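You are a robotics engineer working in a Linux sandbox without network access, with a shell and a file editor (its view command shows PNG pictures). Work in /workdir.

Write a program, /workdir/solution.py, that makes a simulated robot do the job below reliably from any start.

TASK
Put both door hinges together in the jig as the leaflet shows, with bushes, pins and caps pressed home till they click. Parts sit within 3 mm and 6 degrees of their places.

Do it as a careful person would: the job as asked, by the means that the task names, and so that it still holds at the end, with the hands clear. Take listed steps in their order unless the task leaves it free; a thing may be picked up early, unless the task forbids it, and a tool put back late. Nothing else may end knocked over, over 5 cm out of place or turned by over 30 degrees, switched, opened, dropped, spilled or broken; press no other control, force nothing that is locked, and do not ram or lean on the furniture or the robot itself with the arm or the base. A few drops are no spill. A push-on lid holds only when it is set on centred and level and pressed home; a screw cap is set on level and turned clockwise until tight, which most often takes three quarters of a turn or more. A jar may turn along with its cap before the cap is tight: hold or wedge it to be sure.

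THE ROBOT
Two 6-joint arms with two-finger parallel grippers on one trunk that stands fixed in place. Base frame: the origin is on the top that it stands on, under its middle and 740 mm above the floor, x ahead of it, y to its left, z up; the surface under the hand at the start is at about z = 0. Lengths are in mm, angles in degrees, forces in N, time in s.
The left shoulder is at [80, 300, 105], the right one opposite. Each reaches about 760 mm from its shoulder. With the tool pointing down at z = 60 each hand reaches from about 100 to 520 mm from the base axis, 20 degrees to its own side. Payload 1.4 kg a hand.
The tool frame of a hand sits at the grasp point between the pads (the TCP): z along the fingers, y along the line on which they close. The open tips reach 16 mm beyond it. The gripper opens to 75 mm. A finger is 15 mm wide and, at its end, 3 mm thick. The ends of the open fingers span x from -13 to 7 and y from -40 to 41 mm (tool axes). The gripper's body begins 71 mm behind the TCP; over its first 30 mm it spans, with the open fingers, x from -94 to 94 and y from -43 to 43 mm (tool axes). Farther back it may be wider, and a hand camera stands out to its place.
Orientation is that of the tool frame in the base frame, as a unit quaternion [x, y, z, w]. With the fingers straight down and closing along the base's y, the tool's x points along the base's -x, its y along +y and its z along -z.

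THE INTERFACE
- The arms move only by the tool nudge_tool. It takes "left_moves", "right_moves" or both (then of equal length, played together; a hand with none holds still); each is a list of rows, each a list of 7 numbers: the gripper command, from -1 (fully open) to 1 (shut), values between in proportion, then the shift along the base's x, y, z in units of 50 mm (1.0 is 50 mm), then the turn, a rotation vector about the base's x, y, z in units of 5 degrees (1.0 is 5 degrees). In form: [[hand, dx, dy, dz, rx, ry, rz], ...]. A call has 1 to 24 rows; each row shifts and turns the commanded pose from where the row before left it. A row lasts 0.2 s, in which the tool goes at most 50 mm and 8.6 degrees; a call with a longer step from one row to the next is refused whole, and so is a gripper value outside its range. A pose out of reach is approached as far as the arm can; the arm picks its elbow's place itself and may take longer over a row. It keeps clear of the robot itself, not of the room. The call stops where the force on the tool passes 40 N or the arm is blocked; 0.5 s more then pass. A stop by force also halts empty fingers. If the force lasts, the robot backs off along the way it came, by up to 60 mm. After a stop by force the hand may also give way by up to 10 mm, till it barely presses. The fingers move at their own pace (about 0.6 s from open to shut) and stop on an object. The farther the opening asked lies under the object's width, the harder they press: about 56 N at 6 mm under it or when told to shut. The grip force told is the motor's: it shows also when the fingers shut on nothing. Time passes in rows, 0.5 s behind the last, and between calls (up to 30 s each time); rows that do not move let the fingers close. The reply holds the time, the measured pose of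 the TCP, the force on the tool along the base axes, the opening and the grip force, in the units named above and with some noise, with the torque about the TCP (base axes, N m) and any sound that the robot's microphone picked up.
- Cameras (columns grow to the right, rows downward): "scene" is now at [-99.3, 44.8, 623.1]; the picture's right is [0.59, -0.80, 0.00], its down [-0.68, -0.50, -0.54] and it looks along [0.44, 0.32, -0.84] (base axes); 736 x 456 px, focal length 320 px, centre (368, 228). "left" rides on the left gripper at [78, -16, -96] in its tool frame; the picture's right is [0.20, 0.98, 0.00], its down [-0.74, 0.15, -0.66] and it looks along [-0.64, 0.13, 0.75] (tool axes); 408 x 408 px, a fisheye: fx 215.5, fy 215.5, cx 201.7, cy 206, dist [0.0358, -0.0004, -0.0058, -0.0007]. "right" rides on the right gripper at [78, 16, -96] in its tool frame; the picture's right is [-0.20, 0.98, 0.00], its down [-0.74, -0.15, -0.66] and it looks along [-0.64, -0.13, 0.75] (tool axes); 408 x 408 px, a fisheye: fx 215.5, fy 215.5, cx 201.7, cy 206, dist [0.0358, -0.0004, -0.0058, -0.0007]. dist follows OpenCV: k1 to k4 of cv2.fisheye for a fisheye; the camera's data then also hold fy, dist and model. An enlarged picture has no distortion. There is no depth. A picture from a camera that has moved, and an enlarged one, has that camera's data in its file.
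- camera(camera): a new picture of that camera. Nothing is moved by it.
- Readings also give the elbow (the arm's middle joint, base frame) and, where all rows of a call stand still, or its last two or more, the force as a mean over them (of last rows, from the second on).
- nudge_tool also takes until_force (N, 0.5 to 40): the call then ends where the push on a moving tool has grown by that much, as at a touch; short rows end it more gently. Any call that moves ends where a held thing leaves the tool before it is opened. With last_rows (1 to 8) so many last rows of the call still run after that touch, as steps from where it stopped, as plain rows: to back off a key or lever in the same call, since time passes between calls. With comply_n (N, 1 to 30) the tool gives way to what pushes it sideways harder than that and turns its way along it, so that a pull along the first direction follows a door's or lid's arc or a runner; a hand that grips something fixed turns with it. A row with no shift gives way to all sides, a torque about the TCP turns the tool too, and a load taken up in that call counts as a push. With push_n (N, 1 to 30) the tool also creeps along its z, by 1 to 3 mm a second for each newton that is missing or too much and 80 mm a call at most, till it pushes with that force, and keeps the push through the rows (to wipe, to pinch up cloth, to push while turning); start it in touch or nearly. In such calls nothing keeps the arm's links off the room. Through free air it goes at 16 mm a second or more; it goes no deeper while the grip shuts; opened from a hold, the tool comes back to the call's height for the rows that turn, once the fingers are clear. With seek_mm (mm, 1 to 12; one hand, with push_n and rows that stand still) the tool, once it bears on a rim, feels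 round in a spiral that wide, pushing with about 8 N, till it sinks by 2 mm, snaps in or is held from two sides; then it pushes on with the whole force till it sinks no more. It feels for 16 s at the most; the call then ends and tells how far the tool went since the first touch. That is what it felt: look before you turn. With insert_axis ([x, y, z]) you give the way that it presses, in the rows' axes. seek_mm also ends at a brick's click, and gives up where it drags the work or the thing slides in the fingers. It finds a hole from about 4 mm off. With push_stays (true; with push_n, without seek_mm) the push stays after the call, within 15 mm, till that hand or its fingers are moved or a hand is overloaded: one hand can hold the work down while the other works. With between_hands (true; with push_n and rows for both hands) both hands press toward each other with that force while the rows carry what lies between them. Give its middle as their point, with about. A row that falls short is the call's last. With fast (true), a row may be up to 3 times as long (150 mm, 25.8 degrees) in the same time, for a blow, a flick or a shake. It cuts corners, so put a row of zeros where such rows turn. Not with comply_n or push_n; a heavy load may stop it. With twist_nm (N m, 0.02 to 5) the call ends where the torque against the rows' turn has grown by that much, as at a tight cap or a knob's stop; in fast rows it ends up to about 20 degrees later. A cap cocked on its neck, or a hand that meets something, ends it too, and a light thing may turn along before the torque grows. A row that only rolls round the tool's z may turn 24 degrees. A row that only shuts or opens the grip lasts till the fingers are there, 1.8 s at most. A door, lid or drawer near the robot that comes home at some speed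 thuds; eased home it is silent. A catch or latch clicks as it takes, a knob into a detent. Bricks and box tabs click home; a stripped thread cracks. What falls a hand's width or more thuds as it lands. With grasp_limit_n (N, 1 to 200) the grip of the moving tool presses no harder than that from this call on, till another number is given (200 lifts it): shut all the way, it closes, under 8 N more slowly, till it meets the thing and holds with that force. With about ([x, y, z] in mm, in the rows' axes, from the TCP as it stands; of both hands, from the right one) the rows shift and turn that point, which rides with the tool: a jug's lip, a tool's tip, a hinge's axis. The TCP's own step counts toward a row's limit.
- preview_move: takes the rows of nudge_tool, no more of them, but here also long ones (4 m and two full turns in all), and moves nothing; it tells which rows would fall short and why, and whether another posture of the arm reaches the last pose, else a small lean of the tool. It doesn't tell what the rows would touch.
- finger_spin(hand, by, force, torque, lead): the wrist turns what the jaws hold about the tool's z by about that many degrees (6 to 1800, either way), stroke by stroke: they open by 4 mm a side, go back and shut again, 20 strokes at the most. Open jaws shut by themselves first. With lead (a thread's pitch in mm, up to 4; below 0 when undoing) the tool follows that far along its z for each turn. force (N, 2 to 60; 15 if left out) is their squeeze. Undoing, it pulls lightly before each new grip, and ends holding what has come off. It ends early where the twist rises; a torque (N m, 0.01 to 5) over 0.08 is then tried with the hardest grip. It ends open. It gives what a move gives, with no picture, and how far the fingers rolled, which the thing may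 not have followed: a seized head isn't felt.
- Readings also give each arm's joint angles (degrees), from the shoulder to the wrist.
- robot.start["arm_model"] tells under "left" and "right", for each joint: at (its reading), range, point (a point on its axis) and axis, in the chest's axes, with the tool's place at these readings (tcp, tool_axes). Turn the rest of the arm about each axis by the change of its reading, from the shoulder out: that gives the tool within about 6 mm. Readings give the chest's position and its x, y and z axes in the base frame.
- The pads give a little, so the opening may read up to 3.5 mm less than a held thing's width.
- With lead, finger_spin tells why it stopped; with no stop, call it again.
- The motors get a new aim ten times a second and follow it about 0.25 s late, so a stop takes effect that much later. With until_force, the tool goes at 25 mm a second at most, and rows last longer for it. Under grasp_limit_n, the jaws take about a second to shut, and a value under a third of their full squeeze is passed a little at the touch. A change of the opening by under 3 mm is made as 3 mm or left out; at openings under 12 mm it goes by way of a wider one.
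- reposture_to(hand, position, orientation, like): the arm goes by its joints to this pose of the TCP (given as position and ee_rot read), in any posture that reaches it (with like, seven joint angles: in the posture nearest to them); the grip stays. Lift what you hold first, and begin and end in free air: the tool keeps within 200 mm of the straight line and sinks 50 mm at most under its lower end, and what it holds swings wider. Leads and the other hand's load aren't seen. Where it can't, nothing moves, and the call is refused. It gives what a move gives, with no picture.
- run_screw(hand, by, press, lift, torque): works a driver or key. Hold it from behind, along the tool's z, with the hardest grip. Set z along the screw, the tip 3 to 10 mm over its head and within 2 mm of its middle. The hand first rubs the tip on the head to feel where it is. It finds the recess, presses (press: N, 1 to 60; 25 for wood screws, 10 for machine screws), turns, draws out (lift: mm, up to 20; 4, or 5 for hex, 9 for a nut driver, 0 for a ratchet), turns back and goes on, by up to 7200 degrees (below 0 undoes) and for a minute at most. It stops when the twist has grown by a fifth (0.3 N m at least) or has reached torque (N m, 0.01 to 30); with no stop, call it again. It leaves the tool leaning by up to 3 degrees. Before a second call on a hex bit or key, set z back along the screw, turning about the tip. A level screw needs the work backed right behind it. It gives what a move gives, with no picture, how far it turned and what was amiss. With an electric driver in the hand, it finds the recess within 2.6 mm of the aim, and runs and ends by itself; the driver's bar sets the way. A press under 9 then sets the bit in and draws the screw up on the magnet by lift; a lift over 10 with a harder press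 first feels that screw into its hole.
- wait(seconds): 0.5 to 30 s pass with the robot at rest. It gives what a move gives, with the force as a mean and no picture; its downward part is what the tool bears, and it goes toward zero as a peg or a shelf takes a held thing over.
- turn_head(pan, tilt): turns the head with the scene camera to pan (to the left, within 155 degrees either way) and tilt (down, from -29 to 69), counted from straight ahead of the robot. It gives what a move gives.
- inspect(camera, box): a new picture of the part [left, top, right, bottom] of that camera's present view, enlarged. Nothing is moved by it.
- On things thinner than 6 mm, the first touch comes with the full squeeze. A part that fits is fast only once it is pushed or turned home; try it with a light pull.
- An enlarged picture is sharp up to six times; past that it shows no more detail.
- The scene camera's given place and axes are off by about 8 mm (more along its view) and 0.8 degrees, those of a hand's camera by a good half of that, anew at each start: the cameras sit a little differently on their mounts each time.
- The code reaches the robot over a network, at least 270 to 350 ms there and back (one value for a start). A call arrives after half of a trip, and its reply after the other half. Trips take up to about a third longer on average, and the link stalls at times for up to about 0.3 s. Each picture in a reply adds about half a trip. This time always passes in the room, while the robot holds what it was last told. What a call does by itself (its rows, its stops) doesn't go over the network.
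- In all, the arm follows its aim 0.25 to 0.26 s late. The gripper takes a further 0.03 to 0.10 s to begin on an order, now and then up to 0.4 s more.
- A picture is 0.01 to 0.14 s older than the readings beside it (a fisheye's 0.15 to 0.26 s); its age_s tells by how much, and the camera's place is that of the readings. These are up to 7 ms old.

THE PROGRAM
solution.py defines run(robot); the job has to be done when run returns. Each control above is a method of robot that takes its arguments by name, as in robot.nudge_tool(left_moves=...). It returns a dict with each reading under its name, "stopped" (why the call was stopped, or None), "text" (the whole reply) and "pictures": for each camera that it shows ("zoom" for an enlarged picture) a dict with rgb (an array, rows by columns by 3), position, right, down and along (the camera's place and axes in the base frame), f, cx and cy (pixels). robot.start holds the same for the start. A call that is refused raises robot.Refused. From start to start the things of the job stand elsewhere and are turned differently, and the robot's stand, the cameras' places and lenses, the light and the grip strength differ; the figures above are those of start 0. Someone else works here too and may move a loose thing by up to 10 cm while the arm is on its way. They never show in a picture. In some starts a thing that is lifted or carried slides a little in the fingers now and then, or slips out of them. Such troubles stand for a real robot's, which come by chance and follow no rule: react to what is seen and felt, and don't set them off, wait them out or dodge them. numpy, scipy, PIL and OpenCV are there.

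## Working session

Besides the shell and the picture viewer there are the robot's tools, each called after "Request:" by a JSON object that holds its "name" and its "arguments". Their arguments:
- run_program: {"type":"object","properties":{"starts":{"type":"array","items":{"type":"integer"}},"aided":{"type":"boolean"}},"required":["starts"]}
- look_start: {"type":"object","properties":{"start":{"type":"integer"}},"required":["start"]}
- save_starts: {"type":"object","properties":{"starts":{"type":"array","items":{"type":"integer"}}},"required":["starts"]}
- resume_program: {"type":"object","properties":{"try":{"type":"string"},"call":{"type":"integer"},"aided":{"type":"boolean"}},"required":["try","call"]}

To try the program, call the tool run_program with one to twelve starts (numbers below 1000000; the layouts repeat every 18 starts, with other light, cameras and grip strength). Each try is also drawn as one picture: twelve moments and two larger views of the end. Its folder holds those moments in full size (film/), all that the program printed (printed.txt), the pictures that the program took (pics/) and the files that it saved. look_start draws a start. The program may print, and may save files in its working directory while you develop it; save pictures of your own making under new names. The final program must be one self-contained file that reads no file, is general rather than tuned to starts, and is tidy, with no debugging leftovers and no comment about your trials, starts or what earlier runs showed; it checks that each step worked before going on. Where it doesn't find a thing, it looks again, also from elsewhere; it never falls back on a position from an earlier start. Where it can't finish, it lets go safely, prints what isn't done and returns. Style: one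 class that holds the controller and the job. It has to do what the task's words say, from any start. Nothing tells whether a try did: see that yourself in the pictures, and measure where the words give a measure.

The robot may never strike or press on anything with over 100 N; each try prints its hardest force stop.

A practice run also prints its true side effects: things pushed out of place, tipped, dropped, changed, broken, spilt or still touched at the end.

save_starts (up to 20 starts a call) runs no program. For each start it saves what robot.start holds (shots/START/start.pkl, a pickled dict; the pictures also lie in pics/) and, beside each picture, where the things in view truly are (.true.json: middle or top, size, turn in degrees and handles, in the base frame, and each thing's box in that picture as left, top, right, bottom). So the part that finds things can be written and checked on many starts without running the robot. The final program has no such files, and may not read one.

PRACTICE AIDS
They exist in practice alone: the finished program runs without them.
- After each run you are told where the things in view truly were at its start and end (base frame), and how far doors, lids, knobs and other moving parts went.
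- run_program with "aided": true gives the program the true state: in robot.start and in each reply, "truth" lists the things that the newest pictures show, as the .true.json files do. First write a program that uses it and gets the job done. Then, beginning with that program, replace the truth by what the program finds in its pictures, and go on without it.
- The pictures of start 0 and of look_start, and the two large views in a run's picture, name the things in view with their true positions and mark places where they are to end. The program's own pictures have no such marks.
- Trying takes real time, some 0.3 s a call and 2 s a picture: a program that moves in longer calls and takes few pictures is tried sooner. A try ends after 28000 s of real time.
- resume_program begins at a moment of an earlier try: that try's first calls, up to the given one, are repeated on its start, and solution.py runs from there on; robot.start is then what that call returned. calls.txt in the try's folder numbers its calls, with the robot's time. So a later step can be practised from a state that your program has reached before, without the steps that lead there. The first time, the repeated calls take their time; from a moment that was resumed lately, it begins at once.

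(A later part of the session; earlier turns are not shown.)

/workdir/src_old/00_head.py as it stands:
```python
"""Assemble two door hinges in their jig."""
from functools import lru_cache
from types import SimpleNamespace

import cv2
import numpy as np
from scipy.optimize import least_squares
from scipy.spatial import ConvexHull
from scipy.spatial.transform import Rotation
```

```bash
        grips = SimpleNamespace(pose=turns @ self.pose(hand, name), width=self.arms[hand].width * count, dislike=0, family=0 * count.astype(int))
        costs = self.grip_costs(hand, name, grips, self.way_in(name), 7)
        if costs.min() < np.inf:
            return self.install(hand, name, turns[costs.argmin()])
        place = self.relay(name, grips, {hand: 0 * count}).place
        way = self.way_up(name, place)
        goal = place @ grips.pose[self.grip_costs(hand, name, grips, way, 10).argmin()]
        self.go(hand, shifted(goal, way[1][:3, 3] - place[:3, 3]))
        self.line(hand, shifted(goal, 8 * Z))
        self.line(hand, shifted(goal, -2.5 * Z), 3, push=0)
        self.release(hand, None)
        self.loosen(name, (2, 2, 2, 3, 3, 3))
        self.assume(name, None, place, (FAR, FAR, 0.3, 0.3, 0.3, FAR))

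    def feed(self, hand, goal, way, give):
        """Push the held part along the way to the tool's goal, and work it in with small circles where it catches."""
        beyond = shifted(goal, give * way)
        self.line(hand, beyond, 2.5, push=0)
        u = unit(np.cross(way, (1, 1, 1) - way * sum(way)))
        for radius in (1.2, 2.4, 3.6, 0):
            lag = (goal[:3, 3] - self.pose(hand)[:3, 3]) @ way
            self.trail("feed", radius, "lag %.1f" % lag, self.pose(hand)[:3, 3] - goal[:3, 3], self.state[hand + "_ft_force"])
            if lag < 1.0 or not radius:
                return lag < 1.0
            circle = [radius * rot(way * angle) @ u for angle in range(0, 450, 45)] + [np.zeros(3)]
            self.follow(hand, backward(hand, np.array([shifted(beyond, step) for step in circle])), push=0)

    def install(self, hand, name, turn):
        """Line the held part up over its seat, feed it in and let go."""
        step = STEPS[kind_of(name)]

        def tool_for(y, z):
            return self.seat(name) @ frame((0, y, z)) @ turn @ self.pose(hand, name)

        start = step.stops[0][0]
        self.go(hand, tool_for(start, step.hover))
        self.watch_seat(hand, name)
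        for _ in range(4):
            for _ in range(3):
                before = tool_for(start, step.entry + 3)
                self.settle(hand, before, 0.7)
                self.watch_seat(hand, name)
                if norm((tool_for(start, step.entry + 3) - self.pose(hand))[:2, 3]) < 0.8:
                    break
            self.nodes[name].clicks = self.clicks
            last = (start, step.entry + 3)
            for stop in step.stops:
                way = self.seat(name)[:3, :3] @ unit(np.r_[0, np.subtract(stop, last)])
                if not self.feed(hand, tool_for(*stop), way, step.give):
                    break
                last = stop
            else:
                self.release(hand, self.host(name))
                return self.settle_in(hand, name)
            self.line(hand, shifted(self.pose(hand), (tool_for(start, 0) - tool_for(last[0], 0))[:3, 3]), 5)
            self.line(hand, tool_for(start, step.entry + 4), 5)
        raise RuntimeError(f"the {name} doesn't go in")

    def release(self, hand, parent):
        """Ease off, open the fingers and draw them up."""
        self.follow(hand, [self.true_joints(hand)], push=0)
        self.let_go(hand, parent)
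        self.grip(hand, self.arms[hand].width + 8)
        self.lift(hand, 24)

    def settle_in(self, hand, name):
        """See where the part that was let go has come to rest."""
        step, host = STEPS[kind_of(name)], self.host(name)
        rest = inv(self.pose(host)) @ shifted(self.seat(name), Z * step.proud / 3)
        self.declare(name, host, rest, (0.8, 0.8, 0.2 + step.proud / 2, 0.2 + step.proud / 4, 0.2 + step.proud / 4, 1.5 * (kind_of(name) not in ROUND)))
        if not self.inspect(hand, name):
            self.nodes[name].upset = True
            self.lose(name)

    def inspect(self, hand, name):
        """Look at a part in the jig, at first close to its seat and then more widely. Tells whether it was found."""
        view = self.picture(hand, self.bounds(name, 14))
        for thing in dict.fromkeys(("jig", self.host(name))):
            self.observe(view, thing)
        found = self.observe(view, name)
        if not found:
            self.loosen(name, (4, 4, 6, 6, 6, 5 * (kind_of(name) not in ROUND)))
            found = self.observe(view, name)
        self.trail("rests", name, found, *self.off_seat(name))
        return found

    def press(self, name):
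        """Press the part with the fingertips, harder and harder, till it clicks."""
        step, model = STEPS[kind_of(name)], self.model(name)
        axes = np.array([pointing(yaw, pitch) for yaw in range(0, 360, 10) for pitch in range(-35, 46, 5)])
        tips = np.c_[-0.6 - 6.9 * np.clip(axes[:, 2, 0] / 0.15, -1, 1), np.zeros(len(axes)), np.full(len(axes), 16)]
        tools = np.array([frame(model.high[2] * Z - R @ tip, R) for R, tip in zip(axes, tips)])
        way = np.array([shifted(self.seat(name), Z * z) for z in (0, step.proud + 10)])
        costs = {hand: self.costs(hand, way @ tools[:, None], step.tips, name) + 25 * axes[:, 2, 0] ** 2
                 + norm((backward(hand, way[1] @ tools) - self.true_joints(hand)) * JOINT_WEIGHT) / 10 for hand in SIDE}
        hand = min(SIDE, key=lambda hand: costs[hand].min())
        if costs[hand].min() == np.inf:
            raise RuntimeError(f"no way to press the {name}")
        tool = tools[costs[hand].argmin()]
        self.take_turn(hand)
        moved = norm((backward(hand, way[1] @ tool) - self.true_joints(hand)) * JOINT_WEIGHT)
        self.arms[hand].opening = step.tips
        self.go(hand, way[1] @ tool)
        if moved > 15:
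            self.inspect(hand, name)
        shift = self.off_seat(name)[0] * (0.5, 0.5, 1)
        self.settle(hand, self.seat(name) @ frame(shift + 3.5 * Z) @ tool, 1.0)
        home = self.seat(name) @ frame(shift * (1, 1, 0)) @ tool
        self.line(hand, home, 2.5, push=-3 * Z)
        posture = backward(hand, home)
        for force in (10, 18, 25, 30, 34):
            if self.clicks > self.nodes[name].clicks:
                break
            self.follow(hand, [posture] * 3, push=-force * Z)
            self.trail("press", force, self.pose(hand)[:3, 3] - home[:3, 3], self.state[hand + "_ft_force"], self.state.get("heard"))
        self.follow(hand, [posture] * 2, push=0)
        self.lift(hand, 22)
        self.loosen(name, (0.3, 0.3, step.proud / 2, 1, 1, 0))
        if self.clicks > self.nodes[name].clicks:
            self.assume(name, None, self.seat(name), (FAR, FAR, 0.5, 0.5, 0.5, FAR))
        self.inspect(hand, name)

    def recover(self):
        """After trouble, get the working hand clear of what is under it."""
        hand = self.active
        if hand:
            self.lift(hand, float(np.clip(FLOOR + 20 - self.pose(hand)[2, 3], 0, 60)))

    def fit(self, name):
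        """Do whatever the part needs next until it is in its place."""
        trouble = None
        for _ in range(24):
            try:
                if trouble:
                    trouble = self.recover()
                holder = next((hand for hand, arm in self.arms.items() if arm.load == name), None)
                if holder:
                    self.deliver(holder, name)
                elif self.is_lost(name):
                    self.find_again(name)
                elif not self.is_placed(name):
                    self.pick(name)
                elif STEPS[kind_of(name)].proud and self.clicks == self.nodes[name].clicks:
                    self.press(name)
                else:
                    return
            except (RuntimeError, self.robot.Refused) as error:
                trouble = error
                self.trail("!!", name, error)
        raise RuntimeError(f"the {name} isn't in its place ({trouble})")

    def work(self):
        self.find(["jig", "leaflet", "board", "fork 0", "fork 1", "body 0", "body 1"])
        for hand in SIDE:
            self.choose_rest(hand)
        for name in PARTS:
            self.fit(name)
            self.done.append(name)
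            self.trail("DONE", name, self.state["clock"])
        self.recover()
        for hand in SIDE:
            self.park(hand)
EOF
python3 - <<'EOF'
p='/workdir/src/25_models.py'; s=open(p).read()
s=s.replace('''def gap_to(model, P):
    """How far points in the model's frame lie outside it; beyond 20 mm, how far outside its box."""
    gap = norm(np.maximum(np.maximum(model.low - P, P - model.high), 0))
    near = gap < 20
    if near.any():
        gap[near] = np.min([(P[near] @ piece.planes[:, :3].T + piece.planes[:, 3]).max(1) for piece in model.solids], axis=0)
''','''def gap_to(model, P, within):
    """How far points in the model's frame lie outside its box or, within that distance of the box, outside its pieces."""
    gap = norm(np.maximum(np.maximum(model.low - P, P - model.high), 0))
    near = gap < within
    if near.any():
        gaps = [(P[near] @ piece.planes[:, :3].T + piece.planes[:, 3]).max(1) for piece in model.solids]
        gap[near] = np.maximum(np.min(gaps, axis=0), np.where(gap[near] > 0, gap[near], -np.inf))
''')
s+='''WEIGHTS = {"body": 2.2, "fork": 1.8, "pin": 0.45, "bush": 0.15}  # N
FLOOR = 72.0  # what the arms carry about stays above this height


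@lru_cache(maxsize=None)
def grips_of(kind, steep):
    """All the ways to hold a part: tool poses in its frame, with the width, a dislike and the family of each.

    Grips of one family differ only by a turn about a round part's axis."""
    rows, model = [], SHAPES[kind]
    for point, line, width, dislike in PINCHES[kind]:
        for pitch in range(-180, 180, 10) if steep else range(-35, 41, 5):
            family = len(rows)
            for yaw in range(0, 360, 15) if line is None else (line + 90, line - 90):
                R = pointing(yaw, pitch)
                grip = frame(point - R @ PAD, R)
                if finger_gap(apply(inv(grip), model.dots), width + 5, 1.5).min() > 1.5:
                    rows.append((grip, width, dislike + min((pitch / 10) ** 2, 20), family if kind in ROUND else len(rows)))
    pose, width, dislike, family = map(np.array, zip(*rows))
    return SimpleNamespace(pose=pose, width=width, dislike=dislike, family=family)


def step_of(host, seat, hover, entry, stops, give, proud=0.0, tips=0.0):
    return SimpleNamespace(host=host, seat=np.array(seat), hover=hover, entry=entry, stops=stops, give=give, proud=proud, tips=tips)


# The leaflet's steps, in their order. A part's seat is given in the frame of its host. From the hover height over the seat
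# the part comes down to where it enters and is fed in by way of the stops (y, z), aiming past each by give. One that
# snaps in may stand proud by so much before it is pressed with the fingertips that far apart.
STEPS = {
    "body": step_of("jig", (0, 15.2, PAD_TOP), 42, 17.5, [(0, 14), (0, 0)], 2.5),
    "bush": step_of("body", (0, 0, 3.8), 46, 26.2, [(0, 23), (0, 10)], 2.0, 8, 14),
    "fork": step_of("jig", (0, 15.2, PLATE_TOP), 50, 6, [(-32, 0), (-16, 0), (0, 0)], 2.5),
    "pin": step_of("fork", (0, 0, 0.5), 64, 43.5, [(0, 40), (0, 34), (0, 22), (0, 9)], 2.0, 8),
    "roller": step_of("fork", (0, -28.1, 44), 34, 21, [(0, 18), (0, 4)], 2.0),
    "cap": step_of("fork", (0, -28.1, 56), 24, 9, [(0, 5.5)], 2.5, 7),
}
PARTS = [f"{kind} {station}" for kind in STEPS for station in (0, 1)]
'''
open(p,'w').write(s)
p='/workdir/src/15_arm.py'; s=open(p).read()
s=s.replace('DOWN = np.diag','OTHER = {"left": "right", "right": "left"}\nDOWN4 = np.diag([-1.0, 1.0, -1.0, 1.0])\nDOWN = np.diag').replace("POLE = (","JOINT_WEIGHT = np.array([1, 1, 1, 0.7, 0.5, 0.3])  # how much a degree of each joint moves the arm\nPOLE = (")
open(p,'w').write(s)
p='/workdir/src/00_head.py'; s=open(p).read()
s=s.replace("from scipy.optimize import least_squares\n","").replace("from scipy.spatial.transform","from scipy.spatial.distance import cdist\nfrom scipy.spatial.transform")
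open(p,'w').write(s)
p='/workdir/src/40_core.py'; s=open(p).read()
s=s.replace('''class Trouble(Exception):
    """A step of the job can't be done."""


''','').replace("load=None,\n                                              rest","load=None,\n                                              width=0.0, rest").replace("        self.wall = None\n","        self.wall = self.active = None\n")
s=s.replace("SimpleNamespace(slot=slice(len(self.cov), len(self.cov) + 6))","SimpleNamespace(slot=slice(len(self.cov), len(self.cov) + 6), misses=0, upset=False, clicks=0)")
open(p,'w').write(s)
p='/workdir/src/41_look.py'; s=open(p).read()
s=s.replace("self.robot.inspect(camera=camera,",'self.ask("inspect", camera=camera,').replace("raise Trouble","raise RuntimeError")
s=s.replace("def observe(self, view, name, least=0.5):","def observe(self, view, name, least=0.5, gate=60):").replace("surprise > 60","surprise > gate")
s=s.replace('''            poses = [flat(*spot[:2], floor, yaw) @ rests(kind)[0] for yaw in range(0, 360, 10)]
''','''            poses = [flat(*spot[:2], floor, yaw) @ rest for rest in rests(kind)[:None if name in self.nodes and self.nodes[name].upset else 1]
                     for yaw in range(0, 1 if kind in ROUND and abs(rest[2, 2]) > 0.9 else 360, 10)]
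''')
a=s.index('    def overviews'); b=s.index('    def find(')
s=s[:a]+'''    def head_views(self, pans):
        for pan in pans:
            self.ask("turn_head", pan=float(np.clip(pan, -150, 150)), tilt=64.0)
            self.loosen("scene camera", (0.5, 0.5, 0.5, 0.1, 0.1, 0.1))
            view = self.picture("scene")
            self.bench = np.maximum(self.bench, self.from_above(view, likeness(view.rgb, "bench"), 0))
            yield view

    def hand_views(self, near, count):
        """Pictures from a hand over one part of the bench after another, the nearest to the place first."""
        places = GRID[::30, ::30][cv2.GaussianBlur(self.bench, (0, 0), 10)[::30, ::30] > 0.15]
        for place in [near] + sorted(places, key=lambda place: norm(place - near))[1:count]:
            tools = self.stances(place, (130,))
            costs = {hand: self.costs(hand, tools[:, None], 75) + 3 * (hand != self.active) for hand in SIDE}
            hand = min(SIDE, key=lambda hand: costs[hand].min())
            if costs[hand].min() < np.inf:
                with suppress(RuntimeError):
                    self.take_turn(hand)
                    self.arms[hand].opening = 75.0
                    self.go(hand, tools[costs[hand].argmin()])
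                yield self.picture(hand)

    def overviews(self, near):
        """Pictures in which to search: from the working hand, from the head, and then from the hands moved about."""
        if self.active:
            self.grip(self.active, 75 if self.pose(self.active)[2, 3] > FLOOR + 15 else self.arms[self.active].opening)
            yield self.picture(self.active)
        pan = self.robot.start["head pan, tilt"][0] if near is None else np.degrees(np.arctan2(near[1], max(near[0], 0) + 150))
        yield from self.head_views(pan + np.array([0, -45, 45]))
        if self.wall is not None:
            yield from self.hand_views(self.middle("jig") if near is None else near, 5)
            for hand in SIDE:
                self.park(hand)
        yield from self.head_views(pan + np.array([-20, 20, -100, 100]))
        if self.wall is not None:
            yield from self.hand_views(self.middle("jig") if near is None else near, 24)

'''+s[b:]
s=s.replace('''        self.wall = np.r_[-jig[:3, 1], (self.bounds("leaflet") @ jig[:3, 1]).max()]
''','''        self.wall = np.r_[-jig[:3, 1], (self.bounds("leaflet") @ jig[:3, 1]).max()]
''')
open(p,'w').write(s)
p='/workdir/src/00_head.py'; s=open(p).read()
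s=s.replace("from functools","from contextlib import suppress\nfrom functools"); open(p,'w').write(s)
p='/workdir/src/30_vision.py'; s=open(p).read()
s=s.replace("guesses[:6]:","guesses[:5 + len(poses) // 30]:"); open(p,'w').write(s)
EOF
cat > dev/x5.py <<'EOF'

WATCHDOG=900
def main(robot):
    d=Dev(robot)
    try: d.work()
    except RuntimeError as e: print('!! GAVE UP',e)
    print('!! done',len(d.done))
EOF
./mkx.sh x5.py
```

```text
ok 1.632023572921753
```

```bash
cd /workdir; ls; ls src dev; wc -l src/*; cat mkx.sh; cat dev/x5.py dev/xcore.py dev/rec.py
```

```text
base.py
dev
kin.py
mkx.sh
mont.py
pics
runs
shots
solution.py
src
src_old
start0
util.py
view
dev:
a_fric.py
a_fric2.py
a_k.py
a_kin.py
c_find.py
cal.pkl
fing.pkl
jig.pkl
layouts.pkl
layouts.py
lib.py
m_body.py
m_fing.py
m_fork.py
m_jig.py
m_jig2.py
m_leaf.py
m_small.py
meas.py
mount.py
prev.py
prevfit.py
prevfit2.py
prevfit3.py
rec.py
show.py
simplan.py
t.py
t_find.py
why.py
x1.py
x2.py
x3.py
x4.py
x5.py
x_cal.py
xbase.py
xcore.py
xjob.py

src:
00_head.py
10_maths.py
15_arm.py
20_shapes.py
25_models.py
30_vision.py
40_core.py
41_look.py
42_move.py
43_plan.py
44_job.py
   10 src/00_head.py
   67 src/10_maths.py
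  125 src/15_arm.py
   90 src/20_shapes.py
  177 src/25_models.py
  211 src/30_vision.py
  117 src/40_core.py
  213 src/41_look.py
  108 src/42_move.py
  163 src/43_plan.py
  293 src/44_job.py
 1574 total
#!/bin/bash
# ./mkx.sh xN.py : dev build;  ./mkx.sh : final build
cd /workdir; (for f in src/[0-3]*.py; do cat $f; echo; echo; done; for f in src/4*.py; do cat $f; echo; done) > solution.py
if [ -n "$1" ]; then cat dev/xcore.py dev/$1 dev/rec.py >> solution.py; fi
python3 -c "
import time;t=time.time();exec(open('solution.py').read());print('ok',time.time()-t)"

WATCHDOG=900
def main(robot):
    d=Dev(robot)
    try: d.work()
    except RuntimeError as e: print('!! GAVE UP',e)
    print('!! done',len(d.done))


class Dev(HingeAssembly):
    def trail(s,what,*a):
        if what=='observe':
            view,name,prior,fit,surprise=a
            print('   #%d see %-9s found %.2f n %3d surprise %4.1f'%(len(s.robot.log)-1,name,fit.found,fit.count,surprise),twist(inv(prior)@fit.pose) if surprise>=0 else (s.pose(view.camera)@fit.pose)[:3,3])
            s.robot.note('observe',name,prior,fit.pose,fit.found,{n:s.pose(n,view.camera) for n in s.things()+list(SIDE)},s.state[view.source+'_gripper_width'] if view.source in SIDE else 0,view.camera)
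        else: print('#%d'%(len(s.robot.log)-1),what,*a)
    def say(s,h,tag,goal=None):
        T=s.pose(h); e='' if goal is None else np.r_[T[:3,3]-goal[:3,3],rotvec(T@inv(goal))]
        extra={k:v for k,v in s.state.items() if not k.startswith(('left_','right_','chest','head','clock','text','pictures','truth','arm_model')) and 'allow' not in k and v}
        print('#%d %s t=%.0f'%(len(s.robot.log)-1,tag,s.state['clock']),T[:3,3].round(1),'err',e,'F',s.state[h+'_ft_force'],'w',s.state[h+'_gripper_width'],s.state[h+'_grip_force'],extra)


# ---------------------------------------------------------------- DEV ONLY
import pickle as _pickle, time as _time, traceback as _tb
np.set_printoptions(precision=2, suppress=True, linewidth=200)
class Rec:
    def __init__(s, robot):
        s._r = robot; s.start = robot.start; s.Refused = robot.Refused; s.log = [('start', {}, s._strip(robot.start))]; s.notes = []
    def _strip(s, r):
        d = {k: v for k, v in r.items() if k != 'pictures'}
        d['pictures'] = {c: {k: v for k, v in p.items() if k != 'rgb'} for c, p in r.get('pictures', {}).items()}
        return d
    def __getattr__(s, name):
        f = getattr(s._r, name)
        def call(**k):
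            try:
                r = f(**k)
            except s.Refused as e:
                s.log.append((name, k, {'refused': str(e)})); raise
            s.log.append((name, k, s._strip(r))); return r
        return call
    def note(s, *a): s.notes.append((len(s.log) - 1,) + a)
    def save(s): _pickle.dump((s.log, s.notes), open('log.pkl', 'wb'))
def run(robot):
    import signal, threading, os, sys
    r = Rec(robot); limit = globals().get('WATCHDOG', 420)
    def bark(*a): raise KeyboardInterrupt('watchdog')
    def kill(): print('WATCHDOG KILL'); sys.stdout.flush(); r.save(); os._exit(1)
    t = threading.Timer(limit + 40, kill); t.daemon = True; t.start()
    try: signal.signal(signal.SIGALRM, bark); signal.alarm(limit)
    except Exception as e: print('no alarm', e)
    t0 = _time.time(); real_out = sys.stdout; sys.stdout = open('log.txt', 'w', buffering=1)
    try: main(r)
    except BaseException: print('!!', _tb.format_exc()); print(_tb.format_exc()[-600:], file=real_out)
    finally:
        try: signal.alarm(0)
        except Exception: pass
        t.cancel(); r.save(); sys.stdout.close(); sys.stdout = real_out; print(''.join(l[:160] for l in open('log.txt') if l.startswith('!!'))[-900:], end=''); print('real %.0f s, cpu %.0f s, %d calls' % (_time.time() - t0, _time.process_time(), len(r.log)))
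```

```bash
cd /workdir; cat src/00_head.py src/10_maths.py src/15_arm.py src/20_shapes.py
```

```text
"""Assemble two door hinges in their jig."""
from contextlib import suppress
from functools import lru_cache
from types import SimpleNamespace

import cv2
import numpy as np
from scipy.spatial import ConvexHull
from scipy.spatial.distance import cdist
from scipy.spatial.transform import Rotation
# ------------------------------------------------------------------ geometry
X, Y, Z = np.eye(3)


def rot(v):
    """Rotation matrix of a rotation vector in degrees."""
    return cv2.Rodrigues(np.radians(np.asarray(v, float)))[0]


def rotvec(R):
    return np.degrees(Rotation.from_matrix(R[:3, :3]).as_rotvec())


def frame(p=(0, 0, 0), R=None):
    T = np.eye(4)
    T[:3, 3] = p
    if R is not None:
        T[:3, :3] = R
    return T


def flat(x, y, z=0.0, yaw=0.0):
    return frame((x, y, z), rot(Z * yaw))


def inv(T):
    return frame(-T[:3, :3].T @ T[:3, 3], T[:3, :3].T)


def apply(T, P):
    return np.asarray(P, float) @ T[:3, :3].T + T[:3, 3]


def shifted(T, d):
    return frame(T[:3, 3] + d, T[:3, :3])


def yaw_of(T):
    return np.degrees(np.arctan2(T[1, 0] - T[0, 1], T[0, 0] + T[1, 1]))


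def tilt_of(T):
    return np.degrees(np.arccos(np.clip(T[2, 2], -1, 1)))


def twist(T):
    """A small displacement as six numbers: shift in mm, turn in degrees."""
    return np.r_[T[:3, 3], rotvec(T)]


def screw(d):
    return frame(d[:3], rot(d[3:]))


def carry(T):
    """The matrix that takes a small displacement from the axes of T into those that T is given in."""
    R = T[:3, :3]
    return np.block([[R, np.radians(np.cross(T[:3, 3], R.T).T)], [0 * R, R]])


def norm(v, axis=-1):
    return np.linalg.norm(v, axis=axis)


def unit(v):
    v = np.asarray(v, float)
    return v / (norm(v)[..., None] + 1e-12)
# ------------------------------------------------------------------- the arm
SIDE = {"left": 1, "right": -1}
OTHER = {"left": "right", "right": "left"}
DOWN4 = np.diag([-1.0, 1.0, -1.0, 1.0])
DOWN = np.diag([-1.0, 1.0, -1.0])
FLANGE = frame((166.3, 0, -44), [[0, 0, 1], [0, 1, 0], [-1, 0, 0]])
LINKS = [((0, 0, 0), 2), ((20, 0, 0), 1), ((0, 0, 264), 1), ((245, 0, 60), 1), ((74, 0, 0), 2), ((0, 0, 0), 0)]
MOUNT = {"left": screw(np.array([78.1, -16.2, -95.5, -34.34, -27.95, 74.72])),
         "right": screw(np.array([78.1, 16.1, -96.2, -29.50, -36.25, 96.81]))}
FRICTION = np.array([0.20, 0.45, 0.48, 0.40, 0.44, 0.40])  # degrees by which a moving joint trails its aim
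PLAY = np.array([0.16, 0.04, 0.02, 0.05, 0.08, 0.03])  # degrees by which a link trails its motor
SLACK = np.array([0.10, 0.08, 0.10, 0.20, 0.25, 0.15])  # joint errors that change from posture to posture
STIFFNESS = np.array([80, 80, 80, 40, 10, 10])  # of the joints, in N m per radian
JOINT_WEIGHT = np.array([1, 1, 1, 0.7, 0.5, 0.3])  # how much a degree of each joint moves the arm
POLE = ((0, 0, 0), (-166, 0, 600), 19)  # a rod: its two ends and its radius
MAST = [POLE, ((0, 0, -20), (0, 0, 13), 60), ((41, 0, 0), (-174, 0, 600), 20)]


def foot(hand):
    return np.array([60.0, 300.0 * SIDE[hand], 105.0])


def chain(hand, joints):
    """The frames of the six links and of the tool, for one posture or for many."""
    angles = np.radians(joints)
    T, frames = frame(foot(hand)), []
    for k, (offset, axis) in enumerate(LINKS):
        step = np.tile(frame(offset), angles.shape[:-1] + (1, 1))
        i, j = (axis + 1) % 3, (axis + 2) % 3
        step[..., i, i] = step[..., j, j] = np.cos(angles[..., k])
        step[..., j, i] = np.sin(angles[..., k])
        step[..., i, j] = -step[..., j, i]
        T = T @ step
        frames.append(T)
    return frames + [T @ FLANGE]


def forward(hand, joints):
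    return chain(hand, joints)[-1]


def backward(hand, tool):
    """The joint angles for one tool pose or for many; beyond its reach the elbow comes out past its stop."""
    wrist = tool @ inv(FLANGE)
    x, y, z = np.moveaxis(wrist[..., :3, 3] - foot(hand), -1, 0)
    turn = np.arctan2(y, x)
    c, s = np.cos(turn)[..., None], np.sin(turn)[..., None]
    out, across = c * wrist[..., 0, :] + s * wrist[..., 1, :], c * wrist[..., 1, :] - s * wrist[..., 0, :]
    pitch = np.arctan2(-wrist[..., 2, 0], out[..., 0])
    r, z = np.hypot(x, y) - 20 - 74 * np.cos(pitch), z + 74 * np.sin(pitch)
    cosine = (264 ** 2 + r * r + z * z - 245 ** 2 - 60 ** 2) / (2 * 264 * np.hypot(r, z))
    upper = np.arctan2(r, z) - np.arccos(np.clip(cosine, -1, 1))
    lower = np.arctan2(60, 245) - np.arctan2(z - 264 * np.cos(upper), r - 264 * np.sin(upper))
    return np.degrees(np.stack([turn, upper, np.where(cosine < 0.995, lower - upper, -3), pitch - lower,
                                np.arcsin(np.clip(across[..., 0], -1, 1)), np.arctan2(-across[..., 2], across[..., 1])], -1))


def joint_room(hand, joints):
    """How many degrees the joints have left before the nearest stop."""
    low = [-173 if hand == "left" else -148, -88, -88, -88, -88, -118]
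    high = [148 if hand == "left" else 173, 118, 85, 88, 88, 118]
    return np.minimum(joints - low, high - joints).min(-1)


def joint_axes(frames):
    """What one degree of each joint does to the tool, as displacements in the base frame."""
    return np.array([carry(T)[:, 3 + axis] for T, (_, axis) in zip(frames, LINKS)]).T


def wrist_sag(hand, joints):
    """How far the hand's weight bends the wrist joints, in degrees."""
    frames = chain(hand, joints)
    weight = apply(frames[5], (45, 0, -10))
    return np.array([give * np.cross(weight - T[:3, 3], -Z) @ T[:3, axis]
                     for give, T, (_, axis) in zip((0, 0, 0, 0.008, 0.011, 0), frames, LINKS)])


def yielding(hand, joints, force):
    """By how many degrees the joints' aims must lead for the fingertips to exert the force."""
    frames = chain(hand, joints)
    tip = apply(frames[-1], (0, 0, 12))
    return np.degrees([np.cross(tip - T[:3, 3], force) @ T[:3, axis] / 1000 for T, (_, axis) in zip(frames, LINKS)] / STIFFNESS)


def pointing(yaw=0.0, pitch=0.0):
    """Tool axes: fingers down, turned by yaw, their tips swung away from the camera by pitch."""
    return rot(Z * yaw) @ rot(-Y * pitch) @ DOWN


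def arm_balls(hand, opening):
    """Balls that cover an arm, as rows of link, x, y, z, radius."""
    w = opening / 2
    finger = [(0, 1, 12, 7), (6, 7, -29, 5), (-15, 4, -3, 6), (-37, 7, -18, 7), (-56, 9, -42, 10), (1, 13, -65, 15),
              (-40, 13, -68, 16), (-79, 15, -73, 21)]
    return np.array([(6, x, s * (y + w), z, r) for x, y, z, r in finger for s in (-1, 1)]
                    + [(6, x, s * 33, -86, 15) for x in (-7, -40, -70) for s in (-1, 1)]
                    + [(6, -44, 0, -125, 32), (6, 86, -19.5 * SIDE[hand], -112, 15), (6, 40, -10 * SIDE[hand], -118, 6),
                       (4, 0, 0, 40, 38), (3, 0, 0, 0, 38), (3, 54, 0, 0, 34)]
                    + [(2, x, 0, 60, 30) for x in (50, 100, 150, 200)] + [(2, 0, 0, 0, 44), (2, 10, 0, 45, 40)]
                    + [(1, 0, 0, z, 34) for z in (0, 55, 110, 165, 215)] + [(0, 0, 0, z, 40) for z in (-90, -45)], float)


def place_balls(frames, balls):
    T = np.stack(frames, -3)[..., balls[:, 0].astype(int), :, :]
    return (T[..., :3, :3] @ balls[:, 1:4, None])[..., 0] + T[..., :3, 3]


def rod_distance(P, a, b):
    """The distances of points from the line between a and b."""
    d = np.subtract(b, a)
    t = np.clip(((P - a) * d).sum(-1) / (d * d).sum(-1), 0, 1)
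    return norm(P - a - t[..., None] * d)


def own_room(hand, joints, opening):
    """How many mm the arm keeps from its own base and upper arm, and from the head's mast."""
    frames, balls = chain(hand, joints), arm_balls(hand, opening)
    P, radius = place_balls(frames, balls), balls[:, 4]
    room = np.min([(rod_distance(P, a, b) - r - radius).min(-1) for a, b, r in MAST], axis=0)
    low = balls[:, 0] == 6
    for link, a, b, r in ((0, (0, 0, -105), (0, 0, -35), 39), (0, (25, -10, 5), (25, 10, 5), 41.5),
                          (1, (-17, 0, 0), (-17, 0, 264), 55.5)):
        a, b = (frames[link][..., None, :3, :] @ np.r_[end, 1] for end in (a, b))
        room = np.minimum(room, (rod_distance(P[..., low, :], a, b) - r - radius[low]).min(-1))
    return room
# -------------------------------------------------------------------- shapes
def solid(points, look, radius=0.0, spacing=2.5):
    """A convex piece: its bounding planes and points along its edges."""
    points = np.asarray(points, float)
    hull = ConvexHull(points)
    normals = hull.equations[:, :3]
    rows = []
    for i, (corners, others) in enumerate(zip(hull.simplices, hull.neighbors)):
        for k, j in enumerate(others):
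            if j < i or normals[i] @ normals[j] > 0.99999:
                continue
            a, b = points[np.delete(corners, k)]
            length = norm(b - a)
            count = max(1, int(length / spacing))
            rows += [np.r_[a + (b - a) * (n + 0.5) / count, (b - a) / length, normals[i], normals[j], radius]
                     for n in range(count)]
    planes = np.unique(hull.equations.round(6), axis=0)
    return SimpleNamespace(planes=planes, edges=np.array(rows), look=look, points=points)


def slab(outline, z0, z1, look, radius=0.0, spacing=2.5):
    return solid([(x, y, z) for x, y in outline for z in (z0, z1)], look, radius, spacing)


def block(xs, ys, zs, look, radius=0.0, spacing=2.5):
    return slab([(x, y) for x in xs for y in ys], *zs, look, radius, spacing)


def turned(profile, look, radius=0.0, at=(0, 0), spacing=1.5):
    """A convex body of revolution about z, from its (r, z) profile."""
    a = np.arange(36) * np.pi / 18
    return solid([(at[0] + 1.002 * r * np.cos(t), at[1] + 1.002 * r * np.sin(t), z) for r, z in profile for t in a],
                 look, radius, spacing)


def rim(centre, r, normal, look):
    """The rim of a hole in a face with the given outward normal."""
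    u = unit(np.cross(normal, [0.6, 0.8, 0.0] if normal[2] else Z))
    v = np.cross(normal, u)
    a = np.linspace(0, 2 * np.pi, int(4 * r), endpoint=False)
    rows = [np.r_[np.add(centre, r * (np.cos(t) * u + np.sin(t) * v)), np.cos(t) * v - np.sin(t) * u, normal, normal, -1]
            for t in a]
    return SimpleNamespace(planes=None, edges=np.array(rows), look=look, points=np.array([centre], float))


def shape(pieces):
    """Join pieces that touch; edges that lie flush with or inside another piece drop out."""
    solids = [p for p in pieces if p.planes is not None]
    rows = np.vstack([p.edges for p in pieces])
    looks = np.concatenate([[p.look] * len(p.edges) for p in pieces])
    P, T, A, B, radius = rows[:, :3], rows[:, 3:6], rows[:, 6:9], rows[:, 9:12], rows[:, 12]
    owner = np.concatenate([[n] * len(p.edges) for n, p in enumerate(pieces)])
    filled = np.zeros((3, len(P)), bool)
    for n, piece in enumerate(pieces):
        if piece.planes is not None:
            for k, (a, b) in enumerate(((1, -1), (-1, 1), (1, 1))):
                Q = P + 0.3 * unit(a * A + b * B)
                filled[k] |= (owner != n) & ((Q @ piece.planes[:, :3].T + piece.planes[:, 3]).max(1) < -0.01)
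    hole = radius < 0
    sharp = (A * B).sum(1) < 0.85
    count = filled.sum(0)
    keep = hole | (count == 0) | (sharp & (count == 2) & filled[2])
    radius = np.where(hole | (count > 0), 0, radius)
    points = np.vstack([p.points for p in pieces])
    low, high = points.min(0), points.max(0)
    dots = P[keep][np.unique(np.round(P[keep] / 3), axis=0, return_index=True)[1]]
    return SimpleNamespace(solids=solids, P=P[keep], T=T[keep], A=A[keep], B=B[keep], radius=radius[keep],
                           hole=hole[keep], sharp=(sharp | hole)[keep], inner=(count > 0)[keep] & ~hole[keep],
                           look=looks[keep], low=low, high=high, middle=(low + high) / 2, size=norm(high - low), dots=dots)


def group(base, others):
    """One shape of a base and of other shapes that stand at given places on it."""
    members = [(base, np.zeros(3))] + others
    joined = {key: np.concatenate([getattr(model, key) for model, _ in members])
              for key in ("T", "A", "B", "radius", "hole", "sharp", "inner", "look")}
    solids = [SimpleNamespace(planes=piece.planes - np.outer(piece.planes[:, :3] @ place, (0, 0, 0, 1)), look=piece.look)
              for model, place in members for piece in model.solids]
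    return SimpleNamespace(**{**vars(base), **joined, "solids": solids, "P": np.vstack([model.P + place for model, place in members])})


def crossed(solids, P, D, margin):
    """Which of the segments from P to P + D pass through one of the solids, grown by the margin."""
    hit = np.zeros(len(P), bool)
    for piece in solids:
        a = P @ piece.planes[:, :3].T + (piece.planes[:, 3] - margin)
        b = D @ piece.planes[:, :3].T
        t = -a / np.where(np.abs(b) < 1e-9, 1e-9, b)
        hit |= np.where(b < -1e-9, t, 0).max(1).clip(0) < np.where(b < -1e-9, 1, t).min(1).clip(None, 1)
    return hit
```

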